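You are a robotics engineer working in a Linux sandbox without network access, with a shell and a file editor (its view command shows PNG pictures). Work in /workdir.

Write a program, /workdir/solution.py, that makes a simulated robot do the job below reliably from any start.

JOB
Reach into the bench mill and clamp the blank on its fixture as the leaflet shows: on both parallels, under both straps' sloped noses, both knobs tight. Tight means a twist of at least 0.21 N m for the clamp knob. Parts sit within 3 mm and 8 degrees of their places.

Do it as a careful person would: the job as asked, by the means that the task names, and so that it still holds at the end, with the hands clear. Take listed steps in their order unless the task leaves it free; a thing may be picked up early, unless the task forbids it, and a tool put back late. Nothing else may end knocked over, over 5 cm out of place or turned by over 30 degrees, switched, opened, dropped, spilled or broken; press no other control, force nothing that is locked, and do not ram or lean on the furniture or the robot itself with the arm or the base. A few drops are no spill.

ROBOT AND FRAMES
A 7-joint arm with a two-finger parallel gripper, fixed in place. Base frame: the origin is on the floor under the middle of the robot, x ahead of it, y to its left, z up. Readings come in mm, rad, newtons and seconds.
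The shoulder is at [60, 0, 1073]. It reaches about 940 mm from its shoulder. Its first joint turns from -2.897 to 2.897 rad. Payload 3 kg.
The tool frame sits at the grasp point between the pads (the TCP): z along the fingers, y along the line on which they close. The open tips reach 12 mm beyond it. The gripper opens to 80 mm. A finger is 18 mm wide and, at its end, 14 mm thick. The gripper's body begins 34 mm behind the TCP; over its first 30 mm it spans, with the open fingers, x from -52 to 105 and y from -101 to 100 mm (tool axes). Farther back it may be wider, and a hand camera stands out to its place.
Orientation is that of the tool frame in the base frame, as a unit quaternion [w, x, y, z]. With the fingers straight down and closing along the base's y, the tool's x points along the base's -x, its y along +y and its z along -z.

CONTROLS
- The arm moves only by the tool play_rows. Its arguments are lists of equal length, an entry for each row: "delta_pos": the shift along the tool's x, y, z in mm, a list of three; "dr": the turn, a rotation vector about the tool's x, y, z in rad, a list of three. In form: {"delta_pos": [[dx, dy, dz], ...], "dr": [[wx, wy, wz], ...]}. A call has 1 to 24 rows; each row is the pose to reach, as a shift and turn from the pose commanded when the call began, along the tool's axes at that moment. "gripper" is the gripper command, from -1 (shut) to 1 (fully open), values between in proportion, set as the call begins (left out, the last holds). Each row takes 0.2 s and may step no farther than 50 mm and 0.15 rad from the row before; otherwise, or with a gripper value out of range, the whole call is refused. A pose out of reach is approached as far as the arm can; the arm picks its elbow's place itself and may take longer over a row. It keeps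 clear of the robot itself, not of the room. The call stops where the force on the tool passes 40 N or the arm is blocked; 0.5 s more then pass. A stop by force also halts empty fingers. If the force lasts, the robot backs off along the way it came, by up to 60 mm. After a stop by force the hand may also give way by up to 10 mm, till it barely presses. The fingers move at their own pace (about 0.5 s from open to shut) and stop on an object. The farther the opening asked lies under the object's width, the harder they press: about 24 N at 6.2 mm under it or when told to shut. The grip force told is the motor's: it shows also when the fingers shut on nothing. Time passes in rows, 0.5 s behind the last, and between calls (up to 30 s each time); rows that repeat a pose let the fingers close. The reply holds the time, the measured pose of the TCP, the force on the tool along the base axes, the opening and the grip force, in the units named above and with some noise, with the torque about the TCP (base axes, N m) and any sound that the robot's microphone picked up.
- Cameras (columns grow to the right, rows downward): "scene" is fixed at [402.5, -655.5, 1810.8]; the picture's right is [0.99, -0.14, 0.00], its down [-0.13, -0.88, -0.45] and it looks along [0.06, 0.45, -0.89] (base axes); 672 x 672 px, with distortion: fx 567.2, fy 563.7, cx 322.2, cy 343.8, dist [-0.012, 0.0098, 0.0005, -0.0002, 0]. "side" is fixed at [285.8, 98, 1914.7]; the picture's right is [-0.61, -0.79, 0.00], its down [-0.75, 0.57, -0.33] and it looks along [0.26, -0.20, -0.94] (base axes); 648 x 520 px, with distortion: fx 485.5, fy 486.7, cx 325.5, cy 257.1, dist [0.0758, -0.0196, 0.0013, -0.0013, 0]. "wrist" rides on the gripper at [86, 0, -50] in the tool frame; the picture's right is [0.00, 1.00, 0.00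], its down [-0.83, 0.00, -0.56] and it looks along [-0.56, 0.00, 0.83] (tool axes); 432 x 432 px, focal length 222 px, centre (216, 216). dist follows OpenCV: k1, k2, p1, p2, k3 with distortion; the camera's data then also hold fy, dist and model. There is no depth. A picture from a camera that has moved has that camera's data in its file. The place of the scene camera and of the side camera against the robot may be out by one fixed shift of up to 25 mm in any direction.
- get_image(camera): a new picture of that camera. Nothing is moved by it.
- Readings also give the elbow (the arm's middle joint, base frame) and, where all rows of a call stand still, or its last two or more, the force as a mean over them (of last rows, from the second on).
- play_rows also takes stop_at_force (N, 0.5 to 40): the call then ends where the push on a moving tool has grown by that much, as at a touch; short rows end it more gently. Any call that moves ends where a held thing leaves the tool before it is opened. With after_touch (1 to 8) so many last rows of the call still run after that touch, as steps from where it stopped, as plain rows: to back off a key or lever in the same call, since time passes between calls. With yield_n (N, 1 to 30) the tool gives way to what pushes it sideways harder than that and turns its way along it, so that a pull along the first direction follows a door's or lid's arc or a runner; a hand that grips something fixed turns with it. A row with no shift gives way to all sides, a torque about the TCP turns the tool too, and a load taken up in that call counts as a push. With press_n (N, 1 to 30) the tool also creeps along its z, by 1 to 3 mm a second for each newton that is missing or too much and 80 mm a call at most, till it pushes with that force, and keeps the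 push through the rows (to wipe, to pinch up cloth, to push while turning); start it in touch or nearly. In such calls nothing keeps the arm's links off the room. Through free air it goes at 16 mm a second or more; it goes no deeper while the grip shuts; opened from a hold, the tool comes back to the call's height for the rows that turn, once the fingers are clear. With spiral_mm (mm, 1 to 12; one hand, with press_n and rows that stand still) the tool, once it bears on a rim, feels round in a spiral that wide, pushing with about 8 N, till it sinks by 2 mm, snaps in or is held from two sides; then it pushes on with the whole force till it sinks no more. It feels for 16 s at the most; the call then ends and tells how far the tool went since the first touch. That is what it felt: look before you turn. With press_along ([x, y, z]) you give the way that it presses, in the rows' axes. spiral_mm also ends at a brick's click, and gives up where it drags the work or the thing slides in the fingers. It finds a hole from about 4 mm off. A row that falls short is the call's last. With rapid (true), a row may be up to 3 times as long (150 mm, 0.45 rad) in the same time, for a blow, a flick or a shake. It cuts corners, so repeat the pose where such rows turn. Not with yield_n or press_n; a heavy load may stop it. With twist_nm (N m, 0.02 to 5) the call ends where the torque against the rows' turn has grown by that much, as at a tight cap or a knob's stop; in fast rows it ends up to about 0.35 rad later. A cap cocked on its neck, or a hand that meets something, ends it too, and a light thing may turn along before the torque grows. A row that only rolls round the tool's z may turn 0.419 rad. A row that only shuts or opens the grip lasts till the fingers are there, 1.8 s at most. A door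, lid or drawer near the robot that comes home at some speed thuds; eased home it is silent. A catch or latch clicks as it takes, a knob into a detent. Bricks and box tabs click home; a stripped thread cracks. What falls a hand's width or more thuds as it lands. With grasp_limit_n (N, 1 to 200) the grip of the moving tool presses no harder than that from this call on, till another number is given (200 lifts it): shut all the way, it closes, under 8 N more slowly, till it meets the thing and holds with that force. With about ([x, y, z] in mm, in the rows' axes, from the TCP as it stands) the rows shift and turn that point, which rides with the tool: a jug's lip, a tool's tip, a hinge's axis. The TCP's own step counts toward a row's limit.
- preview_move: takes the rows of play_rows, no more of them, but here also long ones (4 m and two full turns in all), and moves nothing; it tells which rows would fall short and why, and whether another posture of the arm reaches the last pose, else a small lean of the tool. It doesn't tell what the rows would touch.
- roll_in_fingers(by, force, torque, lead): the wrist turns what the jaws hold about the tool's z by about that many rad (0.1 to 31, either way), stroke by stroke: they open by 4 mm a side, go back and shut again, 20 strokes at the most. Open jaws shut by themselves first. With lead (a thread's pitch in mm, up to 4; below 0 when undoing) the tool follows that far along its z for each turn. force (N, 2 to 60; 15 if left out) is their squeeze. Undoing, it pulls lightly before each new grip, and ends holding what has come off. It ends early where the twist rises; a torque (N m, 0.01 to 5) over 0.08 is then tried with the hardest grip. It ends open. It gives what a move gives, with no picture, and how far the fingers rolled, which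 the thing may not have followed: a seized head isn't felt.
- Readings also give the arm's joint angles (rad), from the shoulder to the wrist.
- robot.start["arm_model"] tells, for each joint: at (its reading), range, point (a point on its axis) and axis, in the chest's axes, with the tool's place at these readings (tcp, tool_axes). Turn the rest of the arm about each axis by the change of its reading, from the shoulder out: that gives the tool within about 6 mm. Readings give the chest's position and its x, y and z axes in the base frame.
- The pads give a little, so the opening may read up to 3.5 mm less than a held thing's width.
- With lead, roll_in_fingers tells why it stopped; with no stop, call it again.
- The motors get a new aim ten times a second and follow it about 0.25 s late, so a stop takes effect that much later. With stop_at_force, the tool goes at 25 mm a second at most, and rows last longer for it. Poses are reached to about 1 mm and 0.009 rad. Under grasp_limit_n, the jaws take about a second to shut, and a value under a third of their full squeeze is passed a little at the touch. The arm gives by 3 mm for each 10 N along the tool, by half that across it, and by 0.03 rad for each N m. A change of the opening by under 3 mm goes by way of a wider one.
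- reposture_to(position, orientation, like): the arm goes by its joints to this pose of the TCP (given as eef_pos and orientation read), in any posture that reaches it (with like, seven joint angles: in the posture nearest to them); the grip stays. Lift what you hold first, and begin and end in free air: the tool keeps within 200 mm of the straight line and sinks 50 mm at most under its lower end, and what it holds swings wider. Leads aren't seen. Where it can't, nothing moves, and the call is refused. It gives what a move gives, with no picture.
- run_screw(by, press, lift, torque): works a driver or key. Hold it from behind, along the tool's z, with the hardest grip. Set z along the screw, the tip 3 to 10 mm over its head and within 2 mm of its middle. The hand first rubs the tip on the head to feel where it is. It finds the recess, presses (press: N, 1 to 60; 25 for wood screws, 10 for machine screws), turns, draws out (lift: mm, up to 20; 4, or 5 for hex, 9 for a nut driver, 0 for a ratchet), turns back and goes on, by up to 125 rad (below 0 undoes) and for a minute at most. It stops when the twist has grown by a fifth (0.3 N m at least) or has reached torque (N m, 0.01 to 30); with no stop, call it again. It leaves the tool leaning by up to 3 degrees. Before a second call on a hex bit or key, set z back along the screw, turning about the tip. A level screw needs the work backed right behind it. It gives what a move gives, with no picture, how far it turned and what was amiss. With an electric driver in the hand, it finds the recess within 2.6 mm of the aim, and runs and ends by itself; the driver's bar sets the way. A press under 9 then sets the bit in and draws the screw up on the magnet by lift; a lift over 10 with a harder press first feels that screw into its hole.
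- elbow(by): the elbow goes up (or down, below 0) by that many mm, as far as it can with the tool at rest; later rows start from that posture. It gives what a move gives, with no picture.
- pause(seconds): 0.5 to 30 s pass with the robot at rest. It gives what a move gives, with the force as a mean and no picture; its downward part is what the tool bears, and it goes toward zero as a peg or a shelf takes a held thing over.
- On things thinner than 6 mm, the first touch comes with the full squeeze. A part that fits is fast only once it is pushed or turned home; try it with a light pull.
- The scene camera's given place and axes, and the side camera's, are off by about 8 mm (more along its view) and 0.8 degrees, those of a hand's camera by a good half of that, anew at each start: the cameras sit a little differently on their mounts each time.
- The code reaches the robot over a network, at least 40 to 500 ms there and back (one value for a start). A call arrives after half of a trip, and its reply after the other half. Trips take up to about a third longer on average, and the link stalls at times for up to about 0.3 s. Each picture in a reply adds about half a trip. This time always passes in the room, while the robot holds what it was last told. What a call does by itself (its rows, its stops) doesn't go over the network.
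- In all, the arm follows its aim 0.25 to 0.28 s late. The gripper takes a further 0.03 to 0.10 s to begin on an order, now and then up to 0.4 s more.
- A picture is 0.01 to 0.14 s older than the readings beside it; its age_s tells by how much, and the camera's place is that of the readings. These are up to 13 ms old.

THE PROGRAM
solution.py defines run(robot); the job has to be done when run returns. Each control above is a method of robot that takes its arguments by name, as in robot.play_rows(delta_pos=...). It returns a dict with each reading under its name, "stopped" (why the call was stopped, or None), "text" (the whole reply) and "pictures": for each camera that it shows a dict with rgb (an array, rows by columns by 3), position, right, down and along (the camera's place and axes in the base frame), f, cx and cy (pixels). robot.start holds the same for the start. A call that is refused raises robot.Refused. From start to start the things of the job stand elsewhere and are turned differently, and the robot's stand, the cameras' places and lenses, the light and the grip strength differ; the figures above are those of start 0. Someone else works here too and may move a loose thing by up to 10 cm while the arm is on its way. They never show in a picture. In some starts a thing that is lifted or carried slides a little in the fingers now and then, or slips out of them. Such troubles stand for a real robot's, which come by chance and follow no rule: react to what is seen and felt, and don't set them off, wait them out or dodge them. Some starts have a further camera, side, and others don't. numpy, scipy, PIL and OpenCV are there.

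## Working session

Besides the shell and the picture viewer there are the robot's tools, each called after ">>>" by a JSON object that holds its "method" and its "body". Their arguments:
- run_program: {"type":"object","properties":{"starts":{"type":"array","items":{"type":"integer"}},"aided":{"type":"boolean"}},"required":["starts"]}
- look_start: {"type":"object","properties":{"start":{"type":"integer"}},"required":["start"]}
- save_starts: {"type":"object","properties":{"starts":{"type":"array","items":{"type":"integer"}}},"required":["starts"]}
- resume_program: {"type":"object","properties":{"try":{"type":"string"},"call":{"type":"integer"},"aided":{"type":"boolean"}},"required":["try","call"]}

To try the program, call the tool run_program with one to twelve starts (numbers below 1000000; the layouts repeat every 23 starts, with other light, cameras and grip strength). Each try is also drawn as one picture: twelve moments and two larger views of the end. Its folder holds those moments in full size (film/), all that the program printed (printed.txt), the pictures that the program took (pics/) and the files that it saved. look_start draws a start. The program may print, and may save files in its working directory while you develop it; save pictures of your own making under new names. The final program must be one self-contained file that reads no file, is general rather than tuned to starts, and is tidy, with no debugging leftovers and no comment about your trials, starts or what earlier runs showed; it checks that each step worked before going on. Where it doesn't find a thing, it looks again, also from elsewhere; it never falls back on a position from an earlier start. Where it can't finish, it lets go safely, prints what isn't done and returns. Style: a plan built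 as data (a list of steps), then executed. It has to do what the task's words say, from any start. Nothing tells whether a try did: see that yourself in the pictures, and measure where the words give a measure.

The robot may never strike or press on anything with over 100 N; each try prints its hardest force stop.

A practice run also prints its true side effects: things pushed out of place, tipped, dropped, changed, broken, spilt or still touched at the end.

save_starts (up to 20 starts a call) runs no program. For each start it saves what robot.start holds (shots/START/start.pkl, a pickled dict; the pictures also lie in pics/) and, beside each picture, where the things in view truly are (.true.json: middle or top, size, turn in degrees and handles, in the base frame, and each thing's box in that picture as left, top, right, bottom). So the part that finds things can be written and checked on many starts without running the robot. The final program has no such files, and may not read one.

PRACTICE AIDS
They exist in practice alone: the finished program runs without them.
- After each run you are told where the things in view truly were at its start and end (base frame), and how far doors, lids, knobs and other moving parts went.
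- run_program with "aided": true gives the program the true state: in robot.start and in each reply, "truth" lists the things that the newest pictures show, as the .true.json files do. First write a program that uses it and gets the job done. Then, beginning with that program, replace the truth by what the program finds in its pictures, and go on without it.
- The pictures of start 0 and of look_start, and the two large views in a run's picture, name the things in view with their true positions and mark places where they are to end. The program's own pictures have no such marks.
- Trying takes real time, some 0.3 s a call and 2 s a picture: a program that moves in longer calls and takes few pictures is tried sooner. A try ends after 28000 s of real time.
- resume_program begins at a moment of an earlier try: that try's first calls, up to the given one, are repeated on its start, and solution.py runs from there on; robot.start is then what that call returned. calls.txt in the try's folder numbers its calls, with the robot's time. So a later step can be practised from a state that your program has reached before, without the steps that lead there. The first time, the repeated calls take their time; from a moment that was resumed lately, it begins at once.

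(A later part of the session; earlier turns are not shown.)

```bash
cd /workdir; cat src/c_mill.py src/d_parts.py
```

```text
# --------------------------------------------------------------------------------- finding the fixture

HOUSING = solid(extruded([(-150, -90), (-150, -20), (-134, -20), (190, 372), (400, 372), (400, -90)], (-210, 210)))
AROUND_MILL = np.vstack([lattice(range(-190, 200, 55), [-330, -245, 245, 330], [BENCH]),
                         lattice([-195, -165], range(-200, 201, 50), [BENCH])])
NOT_BENCH = np.vstack([lattice(range(-130, 390, 100), [-200, 200], [-90]),
                       lattice([-135], range(-200, 201, 50), [-90, -45]),
                       lattice([-250], range(-400, 401, 100), [BENCH]),
                       [[x, y, 1.2 * x + 128] for x in (-80, 0, 80, 160) for y in (-200, 200)]])
DARK_IN_MILL = np.vstack([lattice([-140], range(-200, 201, 50), [-40]),
                          lattice([-110, 110, 170], [-160, -45, 45, 160], [-55])])


def spread_out(places, points):
    """The points of the mill's frame in the base frame, for each place (x, y, z, yaw) of the mill."""
    cos, sin = np.cos(places[:, 3:]), np.sin(places[:, 3:])
    x, y, z = points.T
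    return np.stack([cos * x - sin * y, sin * x + cos * y, z + 0 * cos], -1) + places[:, None, :3]


def mill_scorer(picture):
    """A function that rates places of the mill: green bench around it, none on it, and dark within."""
    green, bright = picture.greenness > 0.11, picture.grey
    level = np.median(bright[green]) if green.any() else 120
    green &= bright > 0.35 * level
    green, dark = (cv2.GaussianBlur(mask.astype(np.float32), (0, 0), 4)
                   for mask in (green, (bright < 0.72 * level) & ~green))

    def look(places, points, image):
        pixels = picture.project(spread_out(places, points))
        inside = picture.holds(pixels, 0)
        pixels = np.where(inside[..., None], pixels + 0.5, 0).astype(int)
        return image[pixels[..., 1], pixels[..., 0]], inside

    def score(places):
        offset = picture.eye() - places[:, :3]
        cos, sin = np.cos(places[:, 3]), np.sin(places[:, 3])
        eyes = np.c_[cos * offset[:, 0] + sin * offset[:, 1], cos * offset[:, 1] - sin * offset[:, 0], offset[:, 2]]
        value, inside = look(places, AROUND_MILL, green)
        total = ((1.3 * value - 0.3) * (inside & ~behind(eyes, AROUND_MILL, HOUSING))).sum(1)
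        value, inside = look(places, NOT_BENCH, green)
        total -= 2 * (value * inside).sum(1)
        value, inside = look(places, DARK_IN_MILL, dark)
        return total + ((1.3 * value - 0.3) * inside).sum(1)

    return score


def rough_mill_place(pictures):
    """The mill's place (x, y, z, yaw) to a few cm, or None where no place stands out."""
    scorers = [mill_scorer(picture) for picture in pictures]

    def score(places):
        return np.concatenate([sum(scorer(some) for scorer in scorers)
                               for some in np.array_split(places, len(places) // 2000 + 1)])

    places = lattice(range(-600, 1000, 30), range(-990, 1000, 30), [BENCH_HEIGHT - BENCH],
                     np.radians(range(-70, 71, 5)))
    places = places[abs(np.hypot(places[:, 0], places[:, 1]) - 690) < 310]
    places[:, 3] += np.arctan2(places[:, 1], places[:, 0])
    scores = score(places)
    best = places[scores.argmax()]
    rival = scores[np.hypot(*(places - best)[:, :2].T) > 120].max()
    near = best + lattice(range(-40, 41, 5), range(-40, 41, 5), [0], np.radians(range(-6, 7)))
    scores = score(near)
    if scores.max() < max(20, 1.25 * rival):
        return None
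    return np.average(near, axis=0, weights=np.exp(scores - scores.max()))


def fixture_edges(eye, fine):
    """The edges of the table and plate, and if `fine` of the pockets, pins and studs, seen from eye."""
    edges = []
    for out, side in ((X, Y), (-X, Y), (Y, X), (-Y, X)):
        count = 40 if side is Y else 20
        middle, half = out * (80, 150, 0) - 16 * Z, side * (80, 150, 0)
        edges.append(line_edge(middle - half, middle + half, -out, count))
        middle, half = out * (55, 115, 0), side * (55, 115, 0)
        beyond = (eye - middle) @ out
        if not 0 < beyond < 0.2 * eye[2]:
            edges.append(line_edge(middle - half, middle + half, -out if beyond > 0 else out, count))
        for pocket in (POCKET_X * X, -POCKET_X * X) if fine else ():
            middle, half = pocket + out * (6.7, 38.8, 0), side * (6.7, 38.8, 0)
            if (middle - eye) @ out > 0.15 * eye[2]:
                edges.append(line_edge(middle - half, middle + half, out, 20 if side is Y else 5))
    if fine:
        pins = np.vstack([lattice([-28.7, 28.7], [-28, 28], [28]), lattice([0], [-44.7, 44.7], [28])])
        edges += [circle_edge(pin, 2.0, False, 10) for pin in pins]
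        edges += [circle_edge(np.array([0, y, STUD_TOP]), 3.0, False, 16) for y in (-STUD_Y, STUD_Y)]
    return np.vstack(edges)


def mill_pose(place):
    return pose(place[:3], place[3] * Z)


def search_fixture(picture, place, span, yaw_span):
    """The place near a given one at which the outlines of the table and plate meet the most contrast."""
    edges = fixture_edges(apply(inverse(mill_pose(place)), picture.eye()), False)[::2]
    across = edge_pixels(picture, mill_pose(place), edges)[1]
    grain = np.linalg.norm(picture.eye() - place[:3]) / picture.focal[0]
    soft = cv2.GaussianBlur(np.log(picture.grey + 20), (0, 0), 1.3)
    slope_y, slope_x = np.gradient(soft)
    steps = np.arange(-span, span + 1, 2 * grain)
    turns = np.arange(-yaw_span, yaw_span + 0.001, 0.015)
    best = []
    for rise, turn in itertools.product((-8, -4, 0, 4, 8), turns):
        places = place + lattice(steps, steps, [rise], [turn])
        pixels = picture.project(spread_out(places, edges[:, :3]))
        usable = picture.holds(pixels) & (pixels[..., 1] < FINGER_ROW)
        column, row = np.moveaxis(np.where(usable[..., None], pixels + 0.5, 0).astype(int), -1, 0)
        slope = slope_x[row, column] * across[:, 0] + slope_y[row, column] * across[:, 1]
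        scores = (np.clip(slope, -0.02, 0.08) * usable).sum(1)
        best.append((scores.max(), places[scores.argmax()]))
    return max(best, key=lambda entry: entry[0])[1]


def match_fixture(picture, place, reach, fine):
    """Model points, the pixels where the picture shows them, their normals, and the share found."""
    frame = mill_pose(place)
    edges = fixture_edges(apply(inverse(frame), picture.eye()), fine)
    at, across, along = edge_pixels(picture, frame, edges)
    offset, clear = steepest(profiles(picture.grey, at, across, along, reach), 2.0)
    usable = picture.holds(at) & (at[:, 1] < FINGER_ROW)
    keep = clear & usable
    share = (keep & (abs(offset) < 0.8)).sum() / max(usable.sum(), 60)
    return edges[keep, :3], (at + offset[:, None] * across)[keep], across[keep], share


def fit_fixture(pictures, places, mount):
    """Fit the mill's place and the hand camera's mount (changed in place) to all pictures at once.

    `places` are first guesses, one for each picture. Gives the place and each picture's share of
    edges that lie where the fit puts them.
    """
    place = places[-1]
    for stage, (reach, fine) in enumerate(((4, False), (3, False), (2, True), (1.5, True))):
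        found = [match_fixture(picture, guess if stage == 0 else place, reach, fine)
                 for picture, guess in zip(pictures, places)]

        def misses(values):
            frame = mill_pose(values[6:])
            return np.concatenate([((picture.project(apply(frame, points), values[:6]) - pixels) * across).sum(1)
                                   for picture, (points, pixels, across, _) in zip(pictures, found)])

        values = np.r_[mount, place]
        for scale in (6, 1.5) if stage == 0 else (0.4,):
            values = robust_fit(misses, values, np.r_[np.zeros(6), place], np.r_[MOUNT_SPREAD, 20, 20, 20, 0.1], scale)
        mount[:], place = values[:6], values[6:]
    return place, [match_fixture(picture, place, 2, True)[3] for picture in pictures]


LEAFLET_WIDTH, LEAFLET_SLOPE = 440.0, np.array([138, 0, 266])
LEAFLET_BODY = extruded([(-8, 0), (132, 272), (270, 0)], (-10, LEAFLET_WIDTH + 10))


def find_leaflet(picture, mill):
    """The leaflet's stand as a solid in the mill's frame, or None if the picture doesn't show it."""
    rim = [(0, y, 0) for y in range(10, 400, 25)] + [share * LEAFLET_SLOPE for share in (0.05, 0.1, 0.15, 0.2, 0.25)]
    inward = np.array([0.03 * LEAFLET_SLOPE] * 16 + [8 * Y] * 5)
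    places = lattice(range(120, 300, 6), range(220, 400, 6), [BENCH], np.radians(range(0, 46, 2)))
    green = cv2.GaussianBlur((picture.greenness > 0.11).astype(np.float32), (0, 0), 1.5)
    inside, outside = (sample(green, picture.project(apply(mill, spread_out(places, rim + side * inward))))
                       for side in (1, -1))
    scores = (outside - inside).mean(1)
    return solid(apply(mill_pose(places[scores.argmax()]), LEAFLET_BODY)) if scores.max() > 0.5 else None


# ------------------------------------------------------------------------------------------ the parts

def hull_edges(points):
    """A convex body's edge samples, once for each face, with its normal and its neighbour's appended."""
    hull, found = ConvexHull(points), []
    for triangle, own, neighbours in zip(hull.simplices, hull.equations[:, :3], hull.neighbors):
        for corner, other in enumerate(hull.equations[neighbours, :3]):
            if own @ other < 0.9999:
                start, end = points[np.delete(triangle, corner)]
                count = max(int(np.linalg.norm(end - start) / 2.5) - 1, 1)
                edge = line_edge(start, end, unit(own @ other * own - other), count)
                found.append(np.hstack([edge, np.tile([*own, *other], (count, 1))]))
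    return np.vstack(found)


class Kind:
    """A kind of part: x along it, z up as it is used, the origin in its middle.

    `pieces` are convex bodies, the main one first. `rests` are the turns in which it can lie, the
    one in which it is used first. `twins` are the turns about z that change nothing.
    """

    def __init__(self, name, colour, pieces, rests, twins, hole=0.0):
        self.name, self.colour, self.pieces = name, colour, pieces
        self.corners, self.solids = np.vstack(pieces), [solid(piece) for piece in pieces]
        self.half = abs(self.corners).max(0)
        self.twins = [pose(turn=angle * Z) for angle in np.arange(twins) * 2 * np.pi / twins]
        self.rests = [shifted(rest, -apply(rest, self.corners)[:, 2].min() * Z) for rest in (pose(turn=turn) for turn in rests)]
        self.edges = hull_edges(pieces[0])
        self.outer = len(self.edges)
        for up in (Z, -Z) if hole else ():
            self.edges = np.vstack([self.edges, np.hstack([circle_edge(up * self.half, hole, True, 16), np.tile([*up, 0, 0, 0], (16, 1))])])
        self.points = np.unique(np.vstack([self.corners, self.edges[::3, :3]]).round(1), axis=0)

    def seen_edges(self, frame, eye, outline):
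        """The edge samples that face the eye; if `outline`, only those around the telling colour."""
        edges = self.edges[:self.outer if outline else None]
        sight = unit(apply(inverse(frame), eye) - edges[:, :3])
        own, other = (sight * edges[:, 9:12]).sum(1), (sight * edges[:, 12:]).sum(1)
        if outline and self.colour == "steel":
            return edges[edges[:, 9:12] @ frame[2, :3] > 0.7]
        crease = ((edges[:, 9:12] * edges[:, 12:]).sum(1) < 0.9) & (own > other) & (not outline)
        return edges[(own > 0) & ((other <= 0) | crease)]


PARALLEL = Kind("parallel", "steel", [lattice((-38, 38), (-6, 6), (-12, 12))], [0 * X, QUARTER * X], 2)
BLANK = Kind("blank", "steel", [lattice((-40, 40), (-24, 24), (-11, 11))], [0 * X, QUARTER * X], 2)
STRAP = Kind("strap", "blue", [extruded([(-30.5, -7), (30.5, -7), (30.5, -1), (15.6, 7), (-30.5, 7)], (-12, 12))],
             [0 * X, QUARTER * X, -QUARTER * X, np.pi * X], 1, hole=5.2)
KNOB = Kind("knob", "red", [turned([(15.7, -1.5), (15.9, 10.3), (15, 12.5)]), turned([(9.1, -12.5), (9.1, -1.5)], 12)],
            [0 * X, QUARTER * Y, np.pi * Y], 24)
KINDS = [PARALLEL, BLANK, STRAP, KNOB]


@dataclass(eq=False)
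class Part:
    """A part and its pose in the mill's frame."""
    kind: Kind
    frame: np.ndarray
    score: float = 0.0

    @property
    def centre(self):
        return self.frame[:3, 3]

    @property
    def upright(self):
        return self.frame[2, 2] > 0.95

    def solid(self):
        return solid(apply(self.frame, self.kind.corners))


def contrast(picture, at, across, along, reach):
    """The change of colour across each sample, whichever way it goes."""
    return np.linalg.norm([profiles(picture.rgb[..., channel], at, across, along, reach) for channel in range(3)], axis=0)


def match_part(picture, kind, frame, reach, outline):
    """Model points, the pixels where the picture shows them, their normals, and the share found."""
    edges = kind.seen_edges(frame, picture.eye(), outline)
    at, across, along = edge_pixels(picture, frame, edges)
    usable = picture.holds(at) & ~picture.behind_fingers(apply(frame, edges[:, :3]))
    if outline:
        offset, clear = steepest(profiles(picture.likeness[kind.colour], at, across, along, reach), 0.15)
    else:
        offset, clear = steepest(contrast(picture, at, across, along, reach), 7.0)
    keep = usable & clear
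    share = (keep & (abs(offset) < 0.75)).sum() / max(usable.sum(), 0.5 * len(edges), 1)
    return edges[keep, :3], (at + offset[:, None] * across)[keep], across[keep], share


ON_A_LEVEL = np.array([8, 8, 0.01, 1e-4, 1e-4, 0.2])
COARSE_STAGES = [(5, True), (3, True)]
FINE_STAGES = [(2, False), (1.5, False)]


def fit_part(pictures, kind, frame, axes, freedom, stages):
    """Fit a part's pose to its edges. `freedom` is how far it may shift along and turn about `axes`.

    Gives the pose and the share of the edges that were found.
    """
    pivot = axes.copy()
    pivot[:3, 3] = frame[:3, 3]
    local, values = inverse(pivot) @ frame, np.zeros(6)

    def moved(trial):
        return pivot @ pose(trial[:3], trial[3:]) @ local

    def misses(trial):
        return np.concatenate([((picture.project(apply(moved(trial), points)) - pixels) * across).sum(1)
                               for picture, (points, pixels, across, _) in zip(pictures, found)])

    for reach, outline in stages:
        found = [match_part(picture, kind, moved(values), reach, outline) for picture in pictures]
        values = robust_fit(misses, values, 0, freedom, 0.25 * reach, 3)
    return moved(values), np.mean([match_part(picture, kind, moved(values), 1.5, False)[3] for picture in pictures])


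def filled(pixels, shape):
    """The mask of the pixels' convex hull."""
    polygon = cv2.convexHull(np.round(16 * np.clip(pixels, -2000, 2000)).astype(np.int32))
    return cv2.fillConvexPoly(np.zeros(shape, np.uint8), polygon, 1, cv2.LINE_8, 4)


def stencil(picture, kind, frame, origin=(0, 0), shape=None):
    """1 where the picture should show the part's telling colour, -1 on the knob's hub in front of it."""
    main, *others = (apply(frame, piece) for piece in kind.pieces)
    shape = shape or picture.grey.shape
    mask = filled(picture.project(main[main[:, 2] > frame[2, 3]] if kind.colour == "steel" else main) - origin, shape)
    mask = mask.astype(np.float32)
    for piece in others:
        if (piece.mean(0) - main.mean(0)) @ (picture.eye() - main.mean(0)) > 0:
            mask *= 1 - 2.0 * filled(picture.project(piece) - origin, shape)
    return mask


def best_cover(picture, evidence, blob, kind, rest, level):
    """How much of the evidence near a blob a part lying on the level can cover, and at which pose."""
    rows, columns = np.nonzero(blob)
    height, middle = level + rest[2, 3], np.array([columns.mean(), rows.mean()])
    centre = picture.on_level(middle, height)
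    scale = picture.focal[0] / max((centre - picture.eye()) @ picture.camera()[:3, 2], 50)
    radius = int(1.3 * scale * np.linalg.norm(kind.half)) + 2
    window = np.pad(evidence, radius)[rows.min():rows.max() + 2 * radius + 1, columns.min():columns.max() + 2 * radius + 1]
    span = np.pi if kind is not KNOB else 2 * np.pi if abs(rest[2, 2]) < 0.5 else 0.1
    covers = []
    for yaw in np.arange(0, span, np.pi / 30):
        frame = pose(centre - rest[2, 3] * Z, yaw * Z) @ rest
        mask = stencil(picture, kind, frame, middle - radius, (2 * radius + 1,) * 2)
        _, cover, _, place = cv2.minMaxLoc(cv2.matchTemplate(window, mask, cv2.TM_CCORR))
        found = picture.on_level(np.add(place, (columns.min(), rows.min())), height)
        covers.append((cover, shifted(frame, found - centre)))
    return max(covers, key=lambda entry: entry[0])


def explain_blob(picture, evidence, blob, kinds, level):
    """A score of up to 1, and the kind and pose that explain a blob best."""
    guesses = [(*best_cover(picture, evidence, blob, kind, rest, level), kind) for kind in kinds for rest in kind.rests]
    most, results = max(guess[0] for guess in guesses), []
    for cover, rough, kind in guesses:
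        for flip in ((0, np.pi) if kind is STRAP else (0,)) if cover >= 0.6 * most else ():
            start = pose(rough[:3, 3], flip * Z) @ shifted(rough, -rough[:3, 3])
            frame, share = fit_part([picture], kind, start, np.eye(4), ON_A_LEVEL, COARSE_STAGES + FINE_STAGES)
            mask = stencil(picture, kind, frame)
            rim = cv2.dilate(abs(mask), np.ones((9, 9))) > cv2.dilate(abs(mask), np.ones((3, 3)))
            fill = (evidence * mask).sum() / max(abs(mask).sum(), 1) - evidence[rim].clip(0).sum() / max(rim.sum(), 1)
            results.append(((share + fill) / 2 - 0.05 * (frame[2, 2] < 0.95), kind, frame))
    return max(results, key=lambda result: result[0], default=(0, None, None))


def colour_evidence(picture, mill, colour, solids, region, height):
    """For each pixel from -1 to 1 whether it has the colour; 0 where that tells nothing."""
    pixels = lattice(*(range(0, size, 2) for size in picture.size[::-1]))[:, ::-1]
    spots = picture.on_level(pixels, mill[2, 3] + height + (0 if colour == "steel" else 12))
    local, eye = apply(inverse(mill), spots), apply(inverse(mill), picture.eye())
    known = (distance(local, [region]) < 45) & ~hidden(eye, local, solids) & ~picture.behind_fingers(spots)
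    if colour == "steel":
        known &= distance(local, [BENCH_TOP]) < 1
    known = cv2.resize(known.reshape(picture.size[::-1] // 2).astype(np.uint8), picture.size)
    return (2 * picture.likeness[colour] - 1).astype(np.float32) * cv2.erode(known, np.ones((3, 3)))


def find_parts(picture, mill, solids, region, kinds=KINDS, height=BENCH):
    """The parts that the picture shows lying at a height within a region, where no solid hides them."""
    found = []
    for colour in sorted({kind.colour for kind in kinds}):
        evidence = colour_evidence(picture, mill, colour, solids, region, height)
        alike = [kind for kind in KINDS if kind.colour == colour]
        for _ in range(7):
            patches = cv2.morphologyEx((evidence > 0).astype(np.uint8), cv2.MORPH_OPEN, np.ones((3, 3)))
            _, labels, stats, _ = cv2.connectedComponentsWithStats(patches)
            areas = np.r_[0, stats[1:, cv2.CC_STAT_AREA]]
            if areas.max() < 40:
                break
            blob = labels == areas.argmax()
            score, kind, frame = explain_blob(picture, evidence, blob, alike, mill[2, 3] + height)
            if score > 0.5:
                found.append(Part(kind, inverse(mill) @ frame, score))
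                blob = cv2.dilate(filled(picture.project(apply(frame, kind.corners)), blob.shape), np.ones((3, 3))) > 0
            evidence[blob] = 0
    return [part for part in found if distance(part.centre, [region]) <= 0]
```

```bash
cd /workdir; cat src/e_arm.py src/f_plan.py
```

```text
# -------------------------------------------------------------------------------------------- the arm

class Chain:
    """The arm's kinematics, for many postures at once."""

    def __init__(self, start):
        model, chest = start["arm_model"], np.array(start["chest position"], float)
        self.at, self.limits = np.array(model["at"]), np.array(model["range"])
        self.points, self.axes = np.array(model["point"]) + chest, unit(np.array(model["axis"]))
        self.tool = pose(model["tcp"] + chest, Rotation.from_matrix(np.transpose(model["tool_axes"])).as_rotvec())

    def forward(self, postures):
        """The tool's poses, and a point on and the direction of each joint's axis."""
        frame, points, axes = np.tile(np.eye(4), (len(postures), 1, 1)), [], []
        for point, axis, angle in zip(self.points, self.axes, (postures - self.at).T):
            points.append(frame[:, :3, :3] @ point + frame[:, :3, 3])
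            axes.append(frame[:, :3, :3] @ axis)
            frame[:, :3, :3] = frame[:, :3, :3] @ Rotation.from_rotvec(angle[:, None] * axis).as_matrix()
            frame[:, :3, 3] = points[-1] - frame[:, :3, :3] @ point
        return frame @ self.tool, np.stack(points, 1), np.stack(axes, 1)

    def solve(self, goals, swivel=0.0):
        """Postures with the elbow up for these poses, and the room (rad) to the nearest joint limit."""
        goals = np.array(goals).reshape(-1, 4, 4)
        bearing = np.arctan2(*(goals[:, :2, 3] - self.points[0, :2]).T[::-1])
        heading = np.arctan2(-goals[:, 0, 1], goals[:, 1, 1])
        middle, free = self.limits[6].mean(), [0, 1, 3, 4, 5, 6]
        postures = np.tile([0, 0.4, swivel, 1.7, 0, 1.0, 0], (len(goals), 1))
        postures[:, 0] = bearing
        postures[:, 6] = (bearing - heading - middle + np.pi) % (2 * np.pi) - np.pi + middle
        for _ in range(18):
            tool, points, axes = self.forward(postures)
            turn = Rotation.from_matrix(goals[:, :3, :3] @ tool[:, :3, :3].transpose(0, 2, 1)).as_rotvec()
            error = np.hstack([(goals - tool)[:, :3, 3] / 300, turn])
            if abs(error).max() < 1e-4:
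                break
            rates = np.concatenate([np.cross(axes, tool[:, None, :3, 3] - points) / 300, axes], 2)[:, free]
            step = np.linalg.solve(rates @ rates.transpose(0, 2, 1) + 1e-3 * np.eye(6), rates @ error[..., None])
            postures[:, free] += np.clip(step[..., 0], -0.3, 0.3)
            postures[:, 3] = np.maximum(postures[:, 3], STRETCHED_ELBOW)
        room = np.minimum(postures - self.limits[:, 0], self.limits[:, 1] - postures).min(1)
        return postures, np.where(abs(error).max(1) < 1e-3, room, -1.0)


STRETCHED_ELBOW = 0.6
JOINT_ROOM = 0.06


HAND_BODY = np.vstack([box_points((-21, 21), (-101, 101), (-36, -36), 7),
                       box_points((-23, 23), (-102, 102), (-46, -58), 16),
                       box_points((-31, 31), (-103, 103), (-70, -105), 25),
                       box_points((-30, 30), (-100, 100), (-125, -165), 40),
                       box_points((-52, -32), (-26, 26), (-46, -104), 13),
                       apply(CAMERA_IN_TOOL, box_points((-14, 14), (-12, 12), (-24, -6), 7)),
                       np.linspace((35, 0, -85), (78, 0, -58), 6)])
FINGER = np.vstack([box_points((-9, 9), (0, 14), (-8, 12), 5), box_points((-10, 10), (7, 26), (-36, -20), 8)])
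BENCH_TOP = box((-220, 450), (-760, 760), (BENCH - 30, BENCH))
MILL_BODY = [box((-150, 400), (-210, 210), (BENCH, -50)),
             box((-150, -134), (-210, 210), (BENCH, -20)),
             box((180, 400), (-200, 200), (-60, 372)),
             solid(extruded([(185, 372), (240, 810), (400, 810), (400, 372)], (-213, 213))),
             *both_sides(extruded([(-135, -60), (-135, -20), (190, 372), (400, 372), (400, -60)], (194, 210))),
             *both_sides(extruded([(103, 240), (123, 240), (195, 565), (220, 565)], (175, 195)))]
FIXTURE_BODY = [box((-80, 80), (-150, 150), (-60, -16)),
                box((-55, 55), (-115, 115), (-20, 0)),
                *both_sides(lattice((-4, 4), (STUD_Y - 4, STUD_Y + 4), (0, STUD_TOP))),
                *both_sides(lattice((-17, 17), (78, 95), (0, 47))),
                *both_sides(lattice((-4, 4), (41, 49), (0, 28))),
                *both_sides(lattice((25, 33), (24, 32), (0, 28))),
                *both_sides(lattice((-33, -25), (24, 32), (0, 28)))]
BACK_OF_BENCH = solid(lattice((330, 600), [-210], (BENCH, 100)).tolist() + lattice((240, 600), [-760], (BENCH, 100)).tolist())
ROOM_FOR_LEAFLET = solid(apply(mill_pose([185, 230, BENCH, 0.45]), LEAFLET_BODY * (1, 1.3, 1)))


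def hand_points(opening):
    finger = FINGER + opening / 2 * Y
    return np.vstack([HAND_BODY, finger, finger * (1, -1, 1)])


def gaps(frames, points, solids, enough=10.0):
    """How far points that ride with a frame stay from the solids (up to `enough`), for each of its poses."""
    frames = np.reshape(frames, (-1, 4, 4))
    found = np.full(len(frames), float(enough))
    bounds = apply_each(frames, lattice(*zip(points.min(0), points.max(0))))
    for planes in solids:
        near = np.flatnonzero((bounds @ planes[:, :3].T + planes[:, 3]).min(1).max(1) < found)
        for some in np.array_split(near, len(near) // 8 + 1) if len(near) else ():
            local = planes @ frames[some]
            found[some] = np.minimum(found[some], (local[..., :3] @ points.T + local[..., 3:]).max(1).min(1))
    return found


def arm_gaps(chain, mill, postures, solids):
    """How far the wrist and forearm stay from the solids (mill's frame), for each posture."""
    tool, points, axes = chain.forward(postures)
    elbow, wrist, side = points[:, 3], points[:, 5], axes[:, 5]
    balls = [(tool[:, :3, 3] - back * tool[:, :3, 2], 48) for back in (135, 170, 205, 245)]
    balls += [(wrist + share * (elbow - wrist), 58) for share in (0, 0.5, 0.7, 0.9)]
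    balls += [(wrist + share * (elbow - wrist) + out * side, 52) for share, out in ((0, 80), (0.15, 75), (0.33, 55))]
    return np.min([distance(apply(inverse(mill), centre), solids) - radius for centre, radius in balls], 0)


class Arm:
    """Moves the robot to poses in the base frame and keeps its latest readings."""

    def __init__(self, robot):
        self.robot, self.chain = robot, Chain(robot.start)
        self.mount, self.aim = np.zeros(6), np.eye(4)
        self.note(robot.start)
        self.aim = self.tool

    def note(self, reply):
        w, *vector = reply["orientation"]
        self.tool = pose(reply["eef_pos"], Rotation.from_quat([*vector, w]).as_rotvec())
        self.reply, self.opening, self.joints = reply, reply["width"], np.array(reply["joint angles"])
        gap, angle = apart(self.aim, self.tool)
        if reply["stopped"] or gap > 2.5 or angle > 0.02:
            self.aim = self.tool
        return reply

    def as_picture(self, camera, data):
        if camera != "wrist":
            return Picture(data)
        return Picture(data, self.tool[:3, 3], self.mount, self.opening)

    def look(self, camera="wrist"):
        return self.as_picture(camera, self.robot.get_image(camera=camera)["pictures"][camera])

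    def rows(self, poses, **options):
        steps = [inverse(self.aim) @ goal for goal in poses]
        self.aim = poses[-1]
        return self.note(self.robot.play_rows(delta_pos=[step[:3, 3].tolist() for step in steps],
                                              dr=[turn_of(step).tolist() for step in steps], **options))

    def line(self, goal, pace=25.0, **options):
        """Move straight to goal by `pace` mm a row. Tells whether nothing stopped the move."""
        start, step = self.aim, inverse(self.aim) @ goal
        gap, angle = apart(start, goal)
        count = int(np.ceil(max(gap / pace, angle / 0.12, 1)))
        path = [start @ pose(share * step[:3, 3], share * turn_of(step)) for share in np.arange(1, count + 1) / count]
        path += [goal]
        for rows in np.array_split(np.array(path), (len(path) + 23) // 24):
            if self.rows(list(rows), **options)["stopped"]:
                return False
        return True

    def swing(self, goal, posture):
        """Move by the joints to goal, in a posture like the given one."""
        *vector, w = Rotation.from_matrix(goal[:3, :3]).as_quat().tolist()
        try:
            reply = self.robot.reposture_to(position=goal[:3, 3].tolist(), orientation=[w, *vector], like=posture.tolist())
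        except self.robot.Refused:
            for between in self.chain.forward(np.linspace(self.joints, posture, 5)[1:-1])[0]:
                if not self.line(between):
                    return False
            return self.line(goal)
        self.aim = goal
        return not self.note(reply)["stopped"]

    def grip(self, opening, **options):
        self.rows([self.aim] * 3, gripper=float(np.clip(opening / 40 - 1, -1, 1)), **options)


# ------------------------------------------------------------------------------------ choosing grasps

PAD = lattice(np.linspace(-7.5, 7.5, 6), [0], np.linspace(-6.5, 10.5, 7))
HOVER = 70.0
HAND_MARGIN, ARM_MARGIN = 1.5, 8.0
LETTING_GO = 3.0


@dataclass
class Grasps:
    """Ways to hold a part: the tool's poses in the part's frame, and what goes with each."""
    holds: np.ndarray
    widths: np.ndarray
    plays: np.ndarray
    pads: np.ndarray
    costs: np.ndarray

    def __len__(self):
        return len(self.costs)

    def __getitem__(self, which):
        return Grasps(*(column[which] for column in vars(self).values()))

    @property
    def openings(self):
        return np.minimum(self.widths + 2 * self.plays, 80)


def grasps_on(part, most_pitch=1.2, most_offset=40):
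    """The ways to close the pads on two sides of a lying part, the plainest first."""
    kind, frame = part.kind, part.frame
    corners = apply(frame, kind.corners) - part.centre
    lengthwise = frame[:3, 0] if abs(frame[2, 0]) < 0.7 else frame[:3, 2]
    headings = np.arctan2(lengthwise[1], lengthwise[0]) + np.arange(4) * QUARTER
    offsets = (0, 5, -5, 10, -10, 16, -16, 24, -24, 31, -31, 36, -36)
    if kind is KNOB and abs(frame[2, 2]) > 0.7:
        headings, offsets = np.arange(24) * np.pi / 12, (0, 5, -5)
    ways = lattice(headings, np.arange(-9, 7) * 0.125, offsets, (-6, -3, 0, 3))
    heading, pitch, offset, rise = ways[(abs(ways[:, 1]) <= most_pitch) & (abs(ways[:, 2]) <= most_offset)].T
    centres = part.centre + offset[:, None] * direction(heading) + (corners[:, 2].max() + rise[:, None]) * Z
    holds = inverse(frame) @ hand_pose(centres, heading, pitch)
    widths = np.ptp(direction(heading + QUARTER) @ corners.T, axis=1)
    sunk = (widths / 2 - 1.5)[:, None, None] * holds[:, None, :3, 1]
    pads = np.min([(distance(apply_each(holds, PAD) + side * sunk, kind.solids[:1]) < 0).mean(1) for side in (1, -1)], 0)
    costs = 10 * abs(pitch) + 0.25 * abs(offset) + 12 * (0.7 - pads).clip(0) + 4.0 * (widths > 70)
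    usable = np.flatnonzero((widths < 77) & (pads > 0.12))
    narrow = usable[widths[usable] < 70]
    both = np.r_[usable, narrow]
    plays = np.r_[np.full(len(usable), 7.0), np.full(len(narrow), 2.5)]
    grasps = Grasps(holds[both], widths[both], plays, pads[both], costs[both] + 2.0 * (plays < 5))
    return grasps[np.argsort(grasps.costs, kind="stable")]


def backed_off(tools, length=HOVER):
    """The tool's poses drawn back, halfway between straight up and against the fingers' direction."""
    return pose(length * unit(Z - tools[..., :3, 2])) @ tools


class Planner:
    """Tells which poses of the hand (mill's frame) the arm can take without touching anything."""

    def __init__(self, chain, mill):
        self.chain, self.mill = chain, mill
        self.furniture = MILL_BODY + FIXTURE_BODY + [BACK_OF_BENCH, ROOM_FOR_LEAFLET]

    def arm_room(self, tools):
        """The gap between the arm and the furniture; below 0 also where a pose is out of reach."""
        if not len(tools):
            return np.empty(0)
        postures, room = self.chain.solve(self.mill @ tools)
        return np.where(room > JOINT_ROOM, arm_gaps(self.chain, self.mill, postures, self.furniture + [BENCH_TOP]), -1)

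    def tightness(self, tools, openings, others):
        """A cost for coming to and leaving each pose with little room; infinite where it can't be done."""
        hand, arm = np.full((2, len(tools)), 60.0)
        for length, opening in itertools.product((0, 25, HOVER), np.unique(openings.round())):
            some = (openings.round() == opening) & (hand >= HAND_MARGIN)
            poses, points = backed_off(tools[some], length), hand_points(opening)
            hand[some] = np.min([hand[some], gaps(poses, points, self.furniture + others, 6),
                                 3 * gaps(poses, points, [BENCH_TOP], 6) - 4.5], 0)
        for length in (0, HOVER):
            some = (hand >= HAND_MARGIN) & (arm >= ARM_MARGIN)
            arm[some] = np.minimum(arm[some], self.arm_room(backed_off(tools[some], length)))
        return np.where((hand >= HAND_MARGIN) & (arm >= ARM_MARGIN), (6 - hand).clip(0) + 0.15 * (25 - arm).clip(0), np.inf)

    def possible(self, grasps, frame, others):
        """The grasps that can be taken with the part at this pose, one by one, roughly the best first."""
        for start in range(0, len(grasps), 150):
            some = grasps[start:start + 150]
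            some.costs = some.costs + self.tightness(frame @ some.holds, some.openings, others)
            yield from (some[index] for index in np.argsort(some.costs) if np.isfinite(some.costs[index]))

    def seat_for(self, kind, grasp, seats, others):
        """The cost and the pose of the handiest of the seats for a part that is held like this."""
        frames = np.array([seat @ twin for seat in seats for twin in kind.twins])
        tools = frames @ grasp.holds
        costs = self.tightness(tools, np.full(len(tools), grasp.widths + 2 * LETTING_GO), others)
        costs += abs(np.arctan2(-tools[:, 0, 1], tools[:, 1, 1]) - 0.8) / 2
        return costs.min(), frames[costs.argmin()]

    def straight_to_seat(self, part, seats, others):
        """The best grasp with which a part can be taken and put in one of the seats: cost, grasp, seat."""
        grasps = grasps_on(part, *((0, 0) if part.kind is KNOB else (0.5, 16)))
        best = (np.inf, None, None)
        for grasp in itertools.islice(self.possible(grasps[(grasps.pads > 0.35) & (grasps.widths < 55)], part.frame, others), 40):
            if grasp.costs + 1 > best[0]:
                break
            cost, seat = self.seat_for(part.kind, grasp, seats, others)
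            if grasp.costs + cost < best[0]:
                best = (grasp.costs + cost, grasp, seat)
        return best


SEATS = {PARALLEL: [pose((x, 0, 6), QUARTER * Z) for x in (POCKET_X, -POCKET_X)],
         BLANK: [pose((0, 0, 29), QUARTER * Z)],
         STRAP: [pose((0, side * STUD_Y, 47), -side * QUARTER * Z) for side in (1, -1)],
         KNOB: [pose((0, side * STUD_Y, 66.5)) for side in (1, -1)]}
```

```bash
cd /workdir; cat src/g_cell.py tools/db.py tools/logwrap.py tools/build.py tools/t_plan.py tools/x_drag.py tools/t_det.py; ls runs runs/011 runs/011/* | head -50
```

```text
# ------------------------------------------------------------------------------ getting about the mill

TRAVEL_MARGIN = 25.0
LOOSE_PARTS = box((-260, 600), (-1000, 1000), (BENCH - 30, BENCH + 12))
SURVEY_OF_FIXTURE = [((-110, 0, 270), 0, 0, 0), ((-10, 0, 150), 0, 0, 0), ((25, 0, 105), 0, -0.33, 0),
                     ((-20, -70, 135), 0.5, -0.15, 0), ((-20, 70, 135), -0.5, -0.15, 0),
                     ((-40, 50, 120), QUARTER, -0.1, 0), ((0, 10, 90), QUARTER, -0.2, 0)]


class Cell:
    """The arm at the mill: knows where the mill is and finds ways around it."""

    def __init__(self, robot):
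        self.arm, self.mill = Arm(robot), None
        self.load = np.empty((0, 3))
        self.furniture = MILL_BODY + FIXTURE_BODY + [BACK_OF_BENCH, ROOM_FOR_LEAFLET]

    def hand_at(self, position, heading, pitch=0.0, roll=0.0):
        return self.mill @ hand_pose(position, heading, pitch, roll)

    def clearance(self, postures, solids):
        """The least gap between the solids and the arm with its load, for each posture."""
        chain = self.arm.chain
        points = np.vstack([hand_points(self.arm.opening), self.load])
        return np.minimum(arm_gaps(chain, self.mill, postures, solids),
                          gaps(inverse(self.mill) @ chain.forward(postures)[0], points, solids, 60))

    def waypoints(self, goal):
        """Poses above both ends of a trip, and in front of the mill beside and between them."""
        ends = [inverse(self.mill) @ end for end in (self.arm.tool, goal)]
        found = []
        for end, height in itertools.product(ends, (70, 120, 200)):
            heading = np.arctan2(-end[0, 1], end[1, 1])
            x, y, z = end[:3, 3]
            found += [pose((0, 0, max(height - z, 0))) @ end, hand_pose((x, y, height), heading)]
            found += [hand_pose((-150, beside, height), heading) for beside in (y, np.clip(y, -215, 215))]
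        return [self.mill @ one for one in found]

    def route(self, goal, margin):
        """The shortest chain of joint moves to goal that keeps the margin, as (pose, posture) pairs."""
        poses = [self.arm.tool, goal, *self.waypoints(goal)]
        postures, room = self.arm.chain.solve(poses)
        if room[1] < JOINT_ROOM:
            return None
        postures[0], room[0] = self.arm.joints, np.inf
        solids = self.furniture + [LOOSE_PARTS]
        room_at = np.minimum(self.clearance(postures, solids), margin)
        usable = [index for index in range(len(poses)) if index < 2 or (room[index] > JOINT_ROOM and room_at[index] >= margin)]
        queue, done = [(0.0, [0])], set()
        while queue:
            queue.sort(reverse=True)
            cost, path = queue.pop()
            if path[-1] in done:
                continue
            if len(path) > 1:
                first, second = path[-2:]
                count = int(abs(postures[first] - postures[second]).max() / 0.06) + 8
                needed = np.interp(np.linspace(0, 1, count), (0, 0.3, 0.7, 1), (room_at[first], margin, margin, room_at[second]))
                if (self.clearance(np.linspace(postures[first], postures[second], count), solids) < needed - 3).any():
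                    continue
            if path[-1] == 1:
                return [(poses[index], postures[index]) for index in path[1:]]
            done.add(path[-1])
            queue += [(cost + 80 + apart(poses[path[-1]], poses[index])[0], path + [index])
                      for index in usable if index not in done]
        return None

    def travel(self, goal, margin=TRAVEL_MARGIN):
        legs = self.route(goal, margin) or self.route(goal, margin / 2)
        if legs is None:
            raise Trouble("no free way for the arm")
        for target, posture in legs:
            if not self.arm.swing(target, posture):
                raise Trouble(f"the arm was stopped on its way ({self.arm.reply['stopped']})")

    def reachable(self, goals, margin=TRAVEL_MARGIN):
        """Those of the poses that the arm can take with the margin all round."""
        postures, room = self.arm.chain.solve(goals)
        fine = (room > JOINT_ROOM) & (self.clearance(postures, self.furniture) >= margin)
        return [goal for goal, good in zip(goals, fine) if good]

    def spot_mill(self, pictures):
        """The mill's rough place from these pictures, else from new ones with the arm swung aside."""
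        arm, first = self.arm, self.arm.joints
        for swing in (None, 0.6, -0.6, 0):
            if swing is not None:
                posture = np.array([first[0] + first[2] + swing, -0.6, 0, 2.3, 0, 1.4, 0])
                arm.swing(arm.chain.forward(posture[None])[0][0], posture)
                pictures = {camera: arm.look(camera) for camera in pictures}
            for some in (list(pictures.values()), *([one] for one in pictures.values())):
                place = rough_mill_place(some)
                if place is not None:
                    yield place

    def measure_fixture(self, place):
        """Look at the fixture from several sides; fit its place and the hand camera's mount to that."""
        self.mill, self.arm.mount[:] = mill_pose(place), 0
        pictures, shares = [], []
        for view in SURVEY_OF_FIXTURE:
            for goal in self.reachable([self.hand_at(*view)], 15):
                self.travel(goal, TRAVEL_MARGIN if pictures else 60)
                picture = self.arm.look()
                guess = search_fixture(picture, place, *((14, 0.015) if pictures else (60, 0.09)))
                mount = self.arm.mount.copy()
                better, shares = fit_fixture(pictures + [picture], [place] * len(pictures) + [guess], self.arm.mount)
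                if min(shares) > 0.55:
                    pictures, place, self.mill = pictures + [picture], better, mill_pose(better)
                else:
                    self.arm.mount[:] = mount
            if not pictures:
                return False
        self.first_view = pictures[0]
        print(f"fixture at {place[:3].round(1)}, turned {np.degrees(place[3]):.1f} degrees, from {len(pictures)} views")
        return len(pictures) >= 4

    def find_fixture(self):
        start = self.arm.robot.start["pictures"]
        pictures = {camera: self.arm.as_picture(camera, data) for camera, data in start.items()}
        if not any(self.measure_fixture(place) for place in self.spot_mill(pictures)):
            raise Trouble("the fixture was not found")


import sys, glob, json, pickle, re, numpy as np
sys.path.insert(0,'/workdir/tools')
import sol
from sol import *
def rundir(s): return sorted(glob.glob(f'/workdir/runs/00[678]_start{s}'))[0]
def mill_of(s):
    t=open(rundir(s)+'/printed.txt').read()
    m=re.search(r'MILL (\[.*?\]) (\S+) (\[.*?\])',t)
    return pose(eval(m[1]),float(m[2])*Z), np.array(eval(m[3]))
EXTRA={2:[('clamp strap',[483,91,747],178)],15:[('clamp knob',[547,268,752],161)],17:[('clamp knob',[896,302,752],-122)],19:[('clamp knob',[643,418,752],20)]}
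def truth(s):
    out={}
    for f in glob.glob(f'/workdir/shots/{s}/pics/*.true.json'):
        for t in json.load(open(f))['things']: out[(t['name'],tuple(t['centre']))]=(t['name'],t['centre'],t['yaw'])
    return sorted(list(out.values())+EXTRA.get(s,[]))
def pictures(path,mount):
    """wrist pictures of a logged run"""
    log=pickle.load(open(path+'/log.pkl','rb')); out=[]; last=None
    for i,(name,kw,r) in enumerate(log):
        if not isinstance(r,dict): continue
        if 'eef_pos' in r: last=r
        if name=='get_image' and kw['camera']=='wrist':
            p=Picture(r['pictures']['wrist'],np.array(last['eef_pos']),mount,last['width']); p.call=i; out.append(p)
    return out
def tri(obs,M):
    A=np.zeros((3,3));b=np.zeros(3)
    for p,px in obs:
        C=inverse(M)@p.camera(); d=C[:3,:3]@np.r_[(np.array(px)-p.centre)/p.focal,1]; d/=np.linalg.norm(d); N=np.eye(3)-np.outer(d,d); A+=N; b+=N@C[:3,3]
    return np.linalg.solve(A,b)
def run_mill(path):
    m=re.search(r'MILL (\[.*?\]) (\S+) (\[.*?\])',open(path+'/printed.txt').read())
    return pose(eval(m[1]),float(m[2])*Z), np.array(eval(m[3]))
def big(p,k=2): return cv2.resize(np.ascontiguousarray(p.rgb[...,::-1]).astype(np.uint8),None,fx=k,fy=k,interpolation=cv2.INTER_CUBIC)
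def wire(im,p,pts,k=2,col=(0,255,255),closed=False):
    pts=np.asarray(pts,float)
    if closed: pts=np.vstack([pts,pts[:1]])
    for a,b in zip(pts[:-1],pts[1:]):
        L=np.linspace(a,b,30); C=p.camera(); L=L[(L-C[:3,3])@C[:3,2]>10]
        if len(L)>1: cv2.polylines(im,[np.round(((p.project(L)+0.5)*k-0.5)*16).astype(np.int32)],False,col,1,cv2.LINE_AA,4)
import pickle as _pickle
class _Logged:
    def __init__(self, robot):
        self._r = robot; self.start = robot.start; self.Refused = robot.Refused; self.log = [('start', {}, robot.start)]
    def __getattr__(self, name):
        f = getattr(self._r, name)
        def call(**kw):
            try:
                r = f(**kw)
            except self.Refused as e:
                print('   REFUSED', name, e); self.log.append((name, kw, e.args)); raise
            self.log.append((name, kw, r))
            extra = [l for l in r['text'].split('\n') if not l.startswith('stopped in row') and l.split(':')[0] not in ("joints allow a turn about the tool's z of",'truth','t','eef_pos','orientation','wrist_force','ft_torque','width','grasp_force','joint angles','elbow','chest position','chest axes','taken','mean force')]
            if extra or r['stopped']: print('   #%d' % (len(self.log) - 1), name, (r['stopped'] or '').replace('the force on the tool changed by as much as was asked','touch').split(';')[0], extra or '')
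            return r
        return call
_run = run
def run(robot):
    robot = _Logged(robot)
    try:
        _run(robot)
    finally:
        _pickle.dump(robot.log, open('log.pkl', 'wb'))
import glob,sys
def clean(): return ''.join(open(f).read() for f in sorted(glob.glob('/workdir/src/[a-z]_*.py'))).rstrip()+'\n'
if __name__=='__main__':
    s=clean(); open('/workdir/tools/sol.py','w').write(s)
    for extra in sys.argv[1:]: s+='\n\n'+open(extra).read()
    open('/workdir/solution.py','w').write(s)
from db import *
import time
NAME={'short blank':BLANK,'short parallel':PARALLEL,'clamp strap':STRAP,'clamp knob':KNOB}
def setup(s):
    M,m=mill_of(s); M[2,3]=840; yaw=turn_of(M)[2]
    pl=Planner(Chain(pickle.load(open(f'/workdir/shots/{s}/start.pkl','rb'))),M); pl.furniture[-1]=pickle.load(open('leaflets.pkl','rb'))[s]
    parts=[]
    for n,c,y in truth(s):
        k=NAME[n]; p=apply(inverse(M),c); parts.append(Part(k,pose([p[0],p[1],BENCH+k.half[2]],(np.radians(y)-yaw+np.pi)*Z)))
    return pl,sorted(parts,key=lambda p:KINDS.index(p.kind))
def desc(part,g):
    T=part.frame@g.holds; h=np.arctan2(-T[0,1],T[1,1]); return f'h{np.degrees(h):.0f} p{np.arcsin(T[:3,2]@direction(h)):.2f} o{(T[:3,3]-part.centre)@direction(h):.0f} w{g.widths:.0f} pad{g.pads:.2f}'
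def one(s):
    pl,parts=setup(s); out=f'{s}: '; t=time.time()
    for i,p in enumerate(parts):
        others=[q.solid() for q in parts if q is not p and KINDS.index(q.kind)>=KINDS.index(p.kind)]
        r=pl.straight_to_seat(p,SEATS[p.kind],others)
        if r[1] is not None: out+=f'{p.kind.name[0]}{r[0]:.0f} '
        else:
            g=next(pl.possible(grasps_on(p),p.frame,others),None)
            out+=f'[{p.kind.name[0]} {p.centre[:2].round()} '+(desc(p,g) if g is not None else 'NONE')+'] '
    return out+f'{time.time()-t:.0f}s'
if __name__=='__main__':
    from multiprocessing import Pool
    for r in Pool(2).imap(one,eval(sys.argv[1])): print(r,flush=True)
def run(robot):
    cell = Cell(robot); cell.find_fixture(); arm=cell.arm; M=cell.mill
    def tr(name,near):
        r=robot.get_image(camera='wrist'); T=r['truth']; T=T['things'] if isinstance(T,dict) else T
        T=[t for t in T if name in t['name']]
        t=min(T,key=lambda t:np.linalg.norm(apply(inverse(M),t['centre'])[:2]-near)); c=apply(inverse(M),t['centre'])
        print('  ',name,c.round(1),round(t['yaw']-np.degrees(turn_of(M)[2])),'tilt',t['tilt']); return c,np.radians(t['yaw'])-turn_of(M)[2]
    arm.grip(0)
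    for name,near,top,tests in (('strap',(-114,-406),14,[(4,0,0,0),(10,0,0,QUARTER),(8,20,0.5,0)]),('blank',(-123,356),22,[(5,0,0,0),(12,0,0,np.pi),(12,30,0.4,QUARTER)]),('parallel',(-31,401),24,[(6,0,0,0),(6,28,0.4,0),(6,28,0,0.5),(6,28,0,QUARTER),(6,0,0,QUARTER)])):
        c=np.r_[near,0]
        for N,off,pitch,ang in tests:
            cell.travel(cell.hand_at((c[0],c[1],0),0.5,0.0)); c,yaw=tr(name,c[:2])
            if name=='parallel' and np.cos(yaw)>0: yaw+=np.pi
            T=hand_pose((0,0,0),0.5,pitch); tip=apply(T,[-9 if pitch<0 else 9 if pitch>0 else 0,0,12])
            T=shifted(T,np.r_[(c+off*direction(yaw))[:2],BENCH+top+8]-tip)
            arm.line(M@T); arm.line(M@shifted(T,-14*Z),3,stop_at_force=2); z0=arm.tool[2,3]
            d=M[:3,:3]@direction(yaw+ang); A=arm.aim
            r=arm.rows([A]*3+[shifted(A,d*k*3) for k in range(1,11)]+[shifted(A,d*30)]*2,press_n=N,press_along=(-Z@A[:3,:3]).tolist())
            F=np.array(r['wrist_force']); print(name,N,off,pitch,round(ang,2),'Fz',F[2],'Fd',round(F@d,1),'moved',((arm.tool[:3,3]-A[:3,3])@d).round(1),'dz',round(arm.tool[2,3]-z0,1),r['stopped'],r['t'])
            arm.aim=arm.tool; arm.line(shifted(arm.tool,50*Z))
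        cell.travel(cell.hand_at((c[0],c[1],0),0.5,0.0)); tr(name,c[:2])
from db import *
import time
from mont import mont
NAME={'short blank':BLANK,'short parallel':PARALLEL,'clamp strap':STRAP,'clamp knob':KNOB}
def draw_part(im,p,M,part,k=2,col=(0,255,255)):
    F=M@part.frame; e=part.kind.seen_edges(F,p.eye(),False)
    for q in p.project(apply(F,e[:,:3])): cv2.circle(im,tuple(np.round(((q+.5)*k-.5)*16).astype(int)),10,col,-1,cv2.LINE_AA,4)
def one(s):
    M,m=mill_of(s); P=pictures(rundir(s),m); T=truth(s); t=time.time()
    leaf=find_leaflet(P[-2],M); out=f'{s} {int(leaf is not None)} '; seen=set(); allp=[]
    for p,ys in ((P[0],(-260,260)),(P[-2],(200,700)),(P[-1],(-700,-200))):
        parts=find_parts(p,M,[HOUSING,BACK_OF_BENCH,leaf if leaf is not None else ROOM_FOR_LEAFLET],box((-225,320),ys,(-110,0))); allp+=parts
        for q in parts:
            c=apply(M,q.centre); i=int(np.argmin([np.linalg.norm(c-t_[1]) for t_ in T])); d=np.linalg.norm((c-T[i][1])[:2]); F=M@q.frame
            dy=(np.degrees(np.arctan2(F[1,0],F[0,0]))-T[i][2])%360-180
            if q.kind is KNOB: dy=0
            elif q.kind is not STRAP: dy=(dy+90)%180-90
            ok=d<4 and NAME[T[i][0]] is q.kind and q.upright and abs(dy)<5
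            if ok: seen.add(i)
            out+=f'{q.kind.name[0]}{q.score*100:.0f}' + (' ' if ok else f'[BAD {q.centre.round()} up {q.frame[2,2]:.0f} d{d:.0f} dy{dy:.0f}] ')
        out+='| '
    return out+f'M{[T[i][0][6] for i in range(7) if i not in seen]} {time.time()-t:.1f}s',leaf
if __name__=='__main__':
    from multiprocessing import Pool
    R=Pool(2).map(one,range(23))
    for r in R: print(r[0])
    pickle.dump([r[1] for r in R],open('leaflets.pkl','wb'))
runs:
003_start0
004_start0
005_start0
006_start0
006_start1
006_start6
007_start10
007_start11
007_start12
007_start2
007_start3
007_start4
007_start5
007_start7
007_start8
007_start9
008_start13
008_start14
008_start15
008_start16
008_start17
008_start18
008_start19
008_start20
008_start21
008_start22
009_start13
010_start3
011_start13ls: cannot access 'runs/011': No such file or directory
ls: cannot access 'runs/011/*': No such file or directory
```

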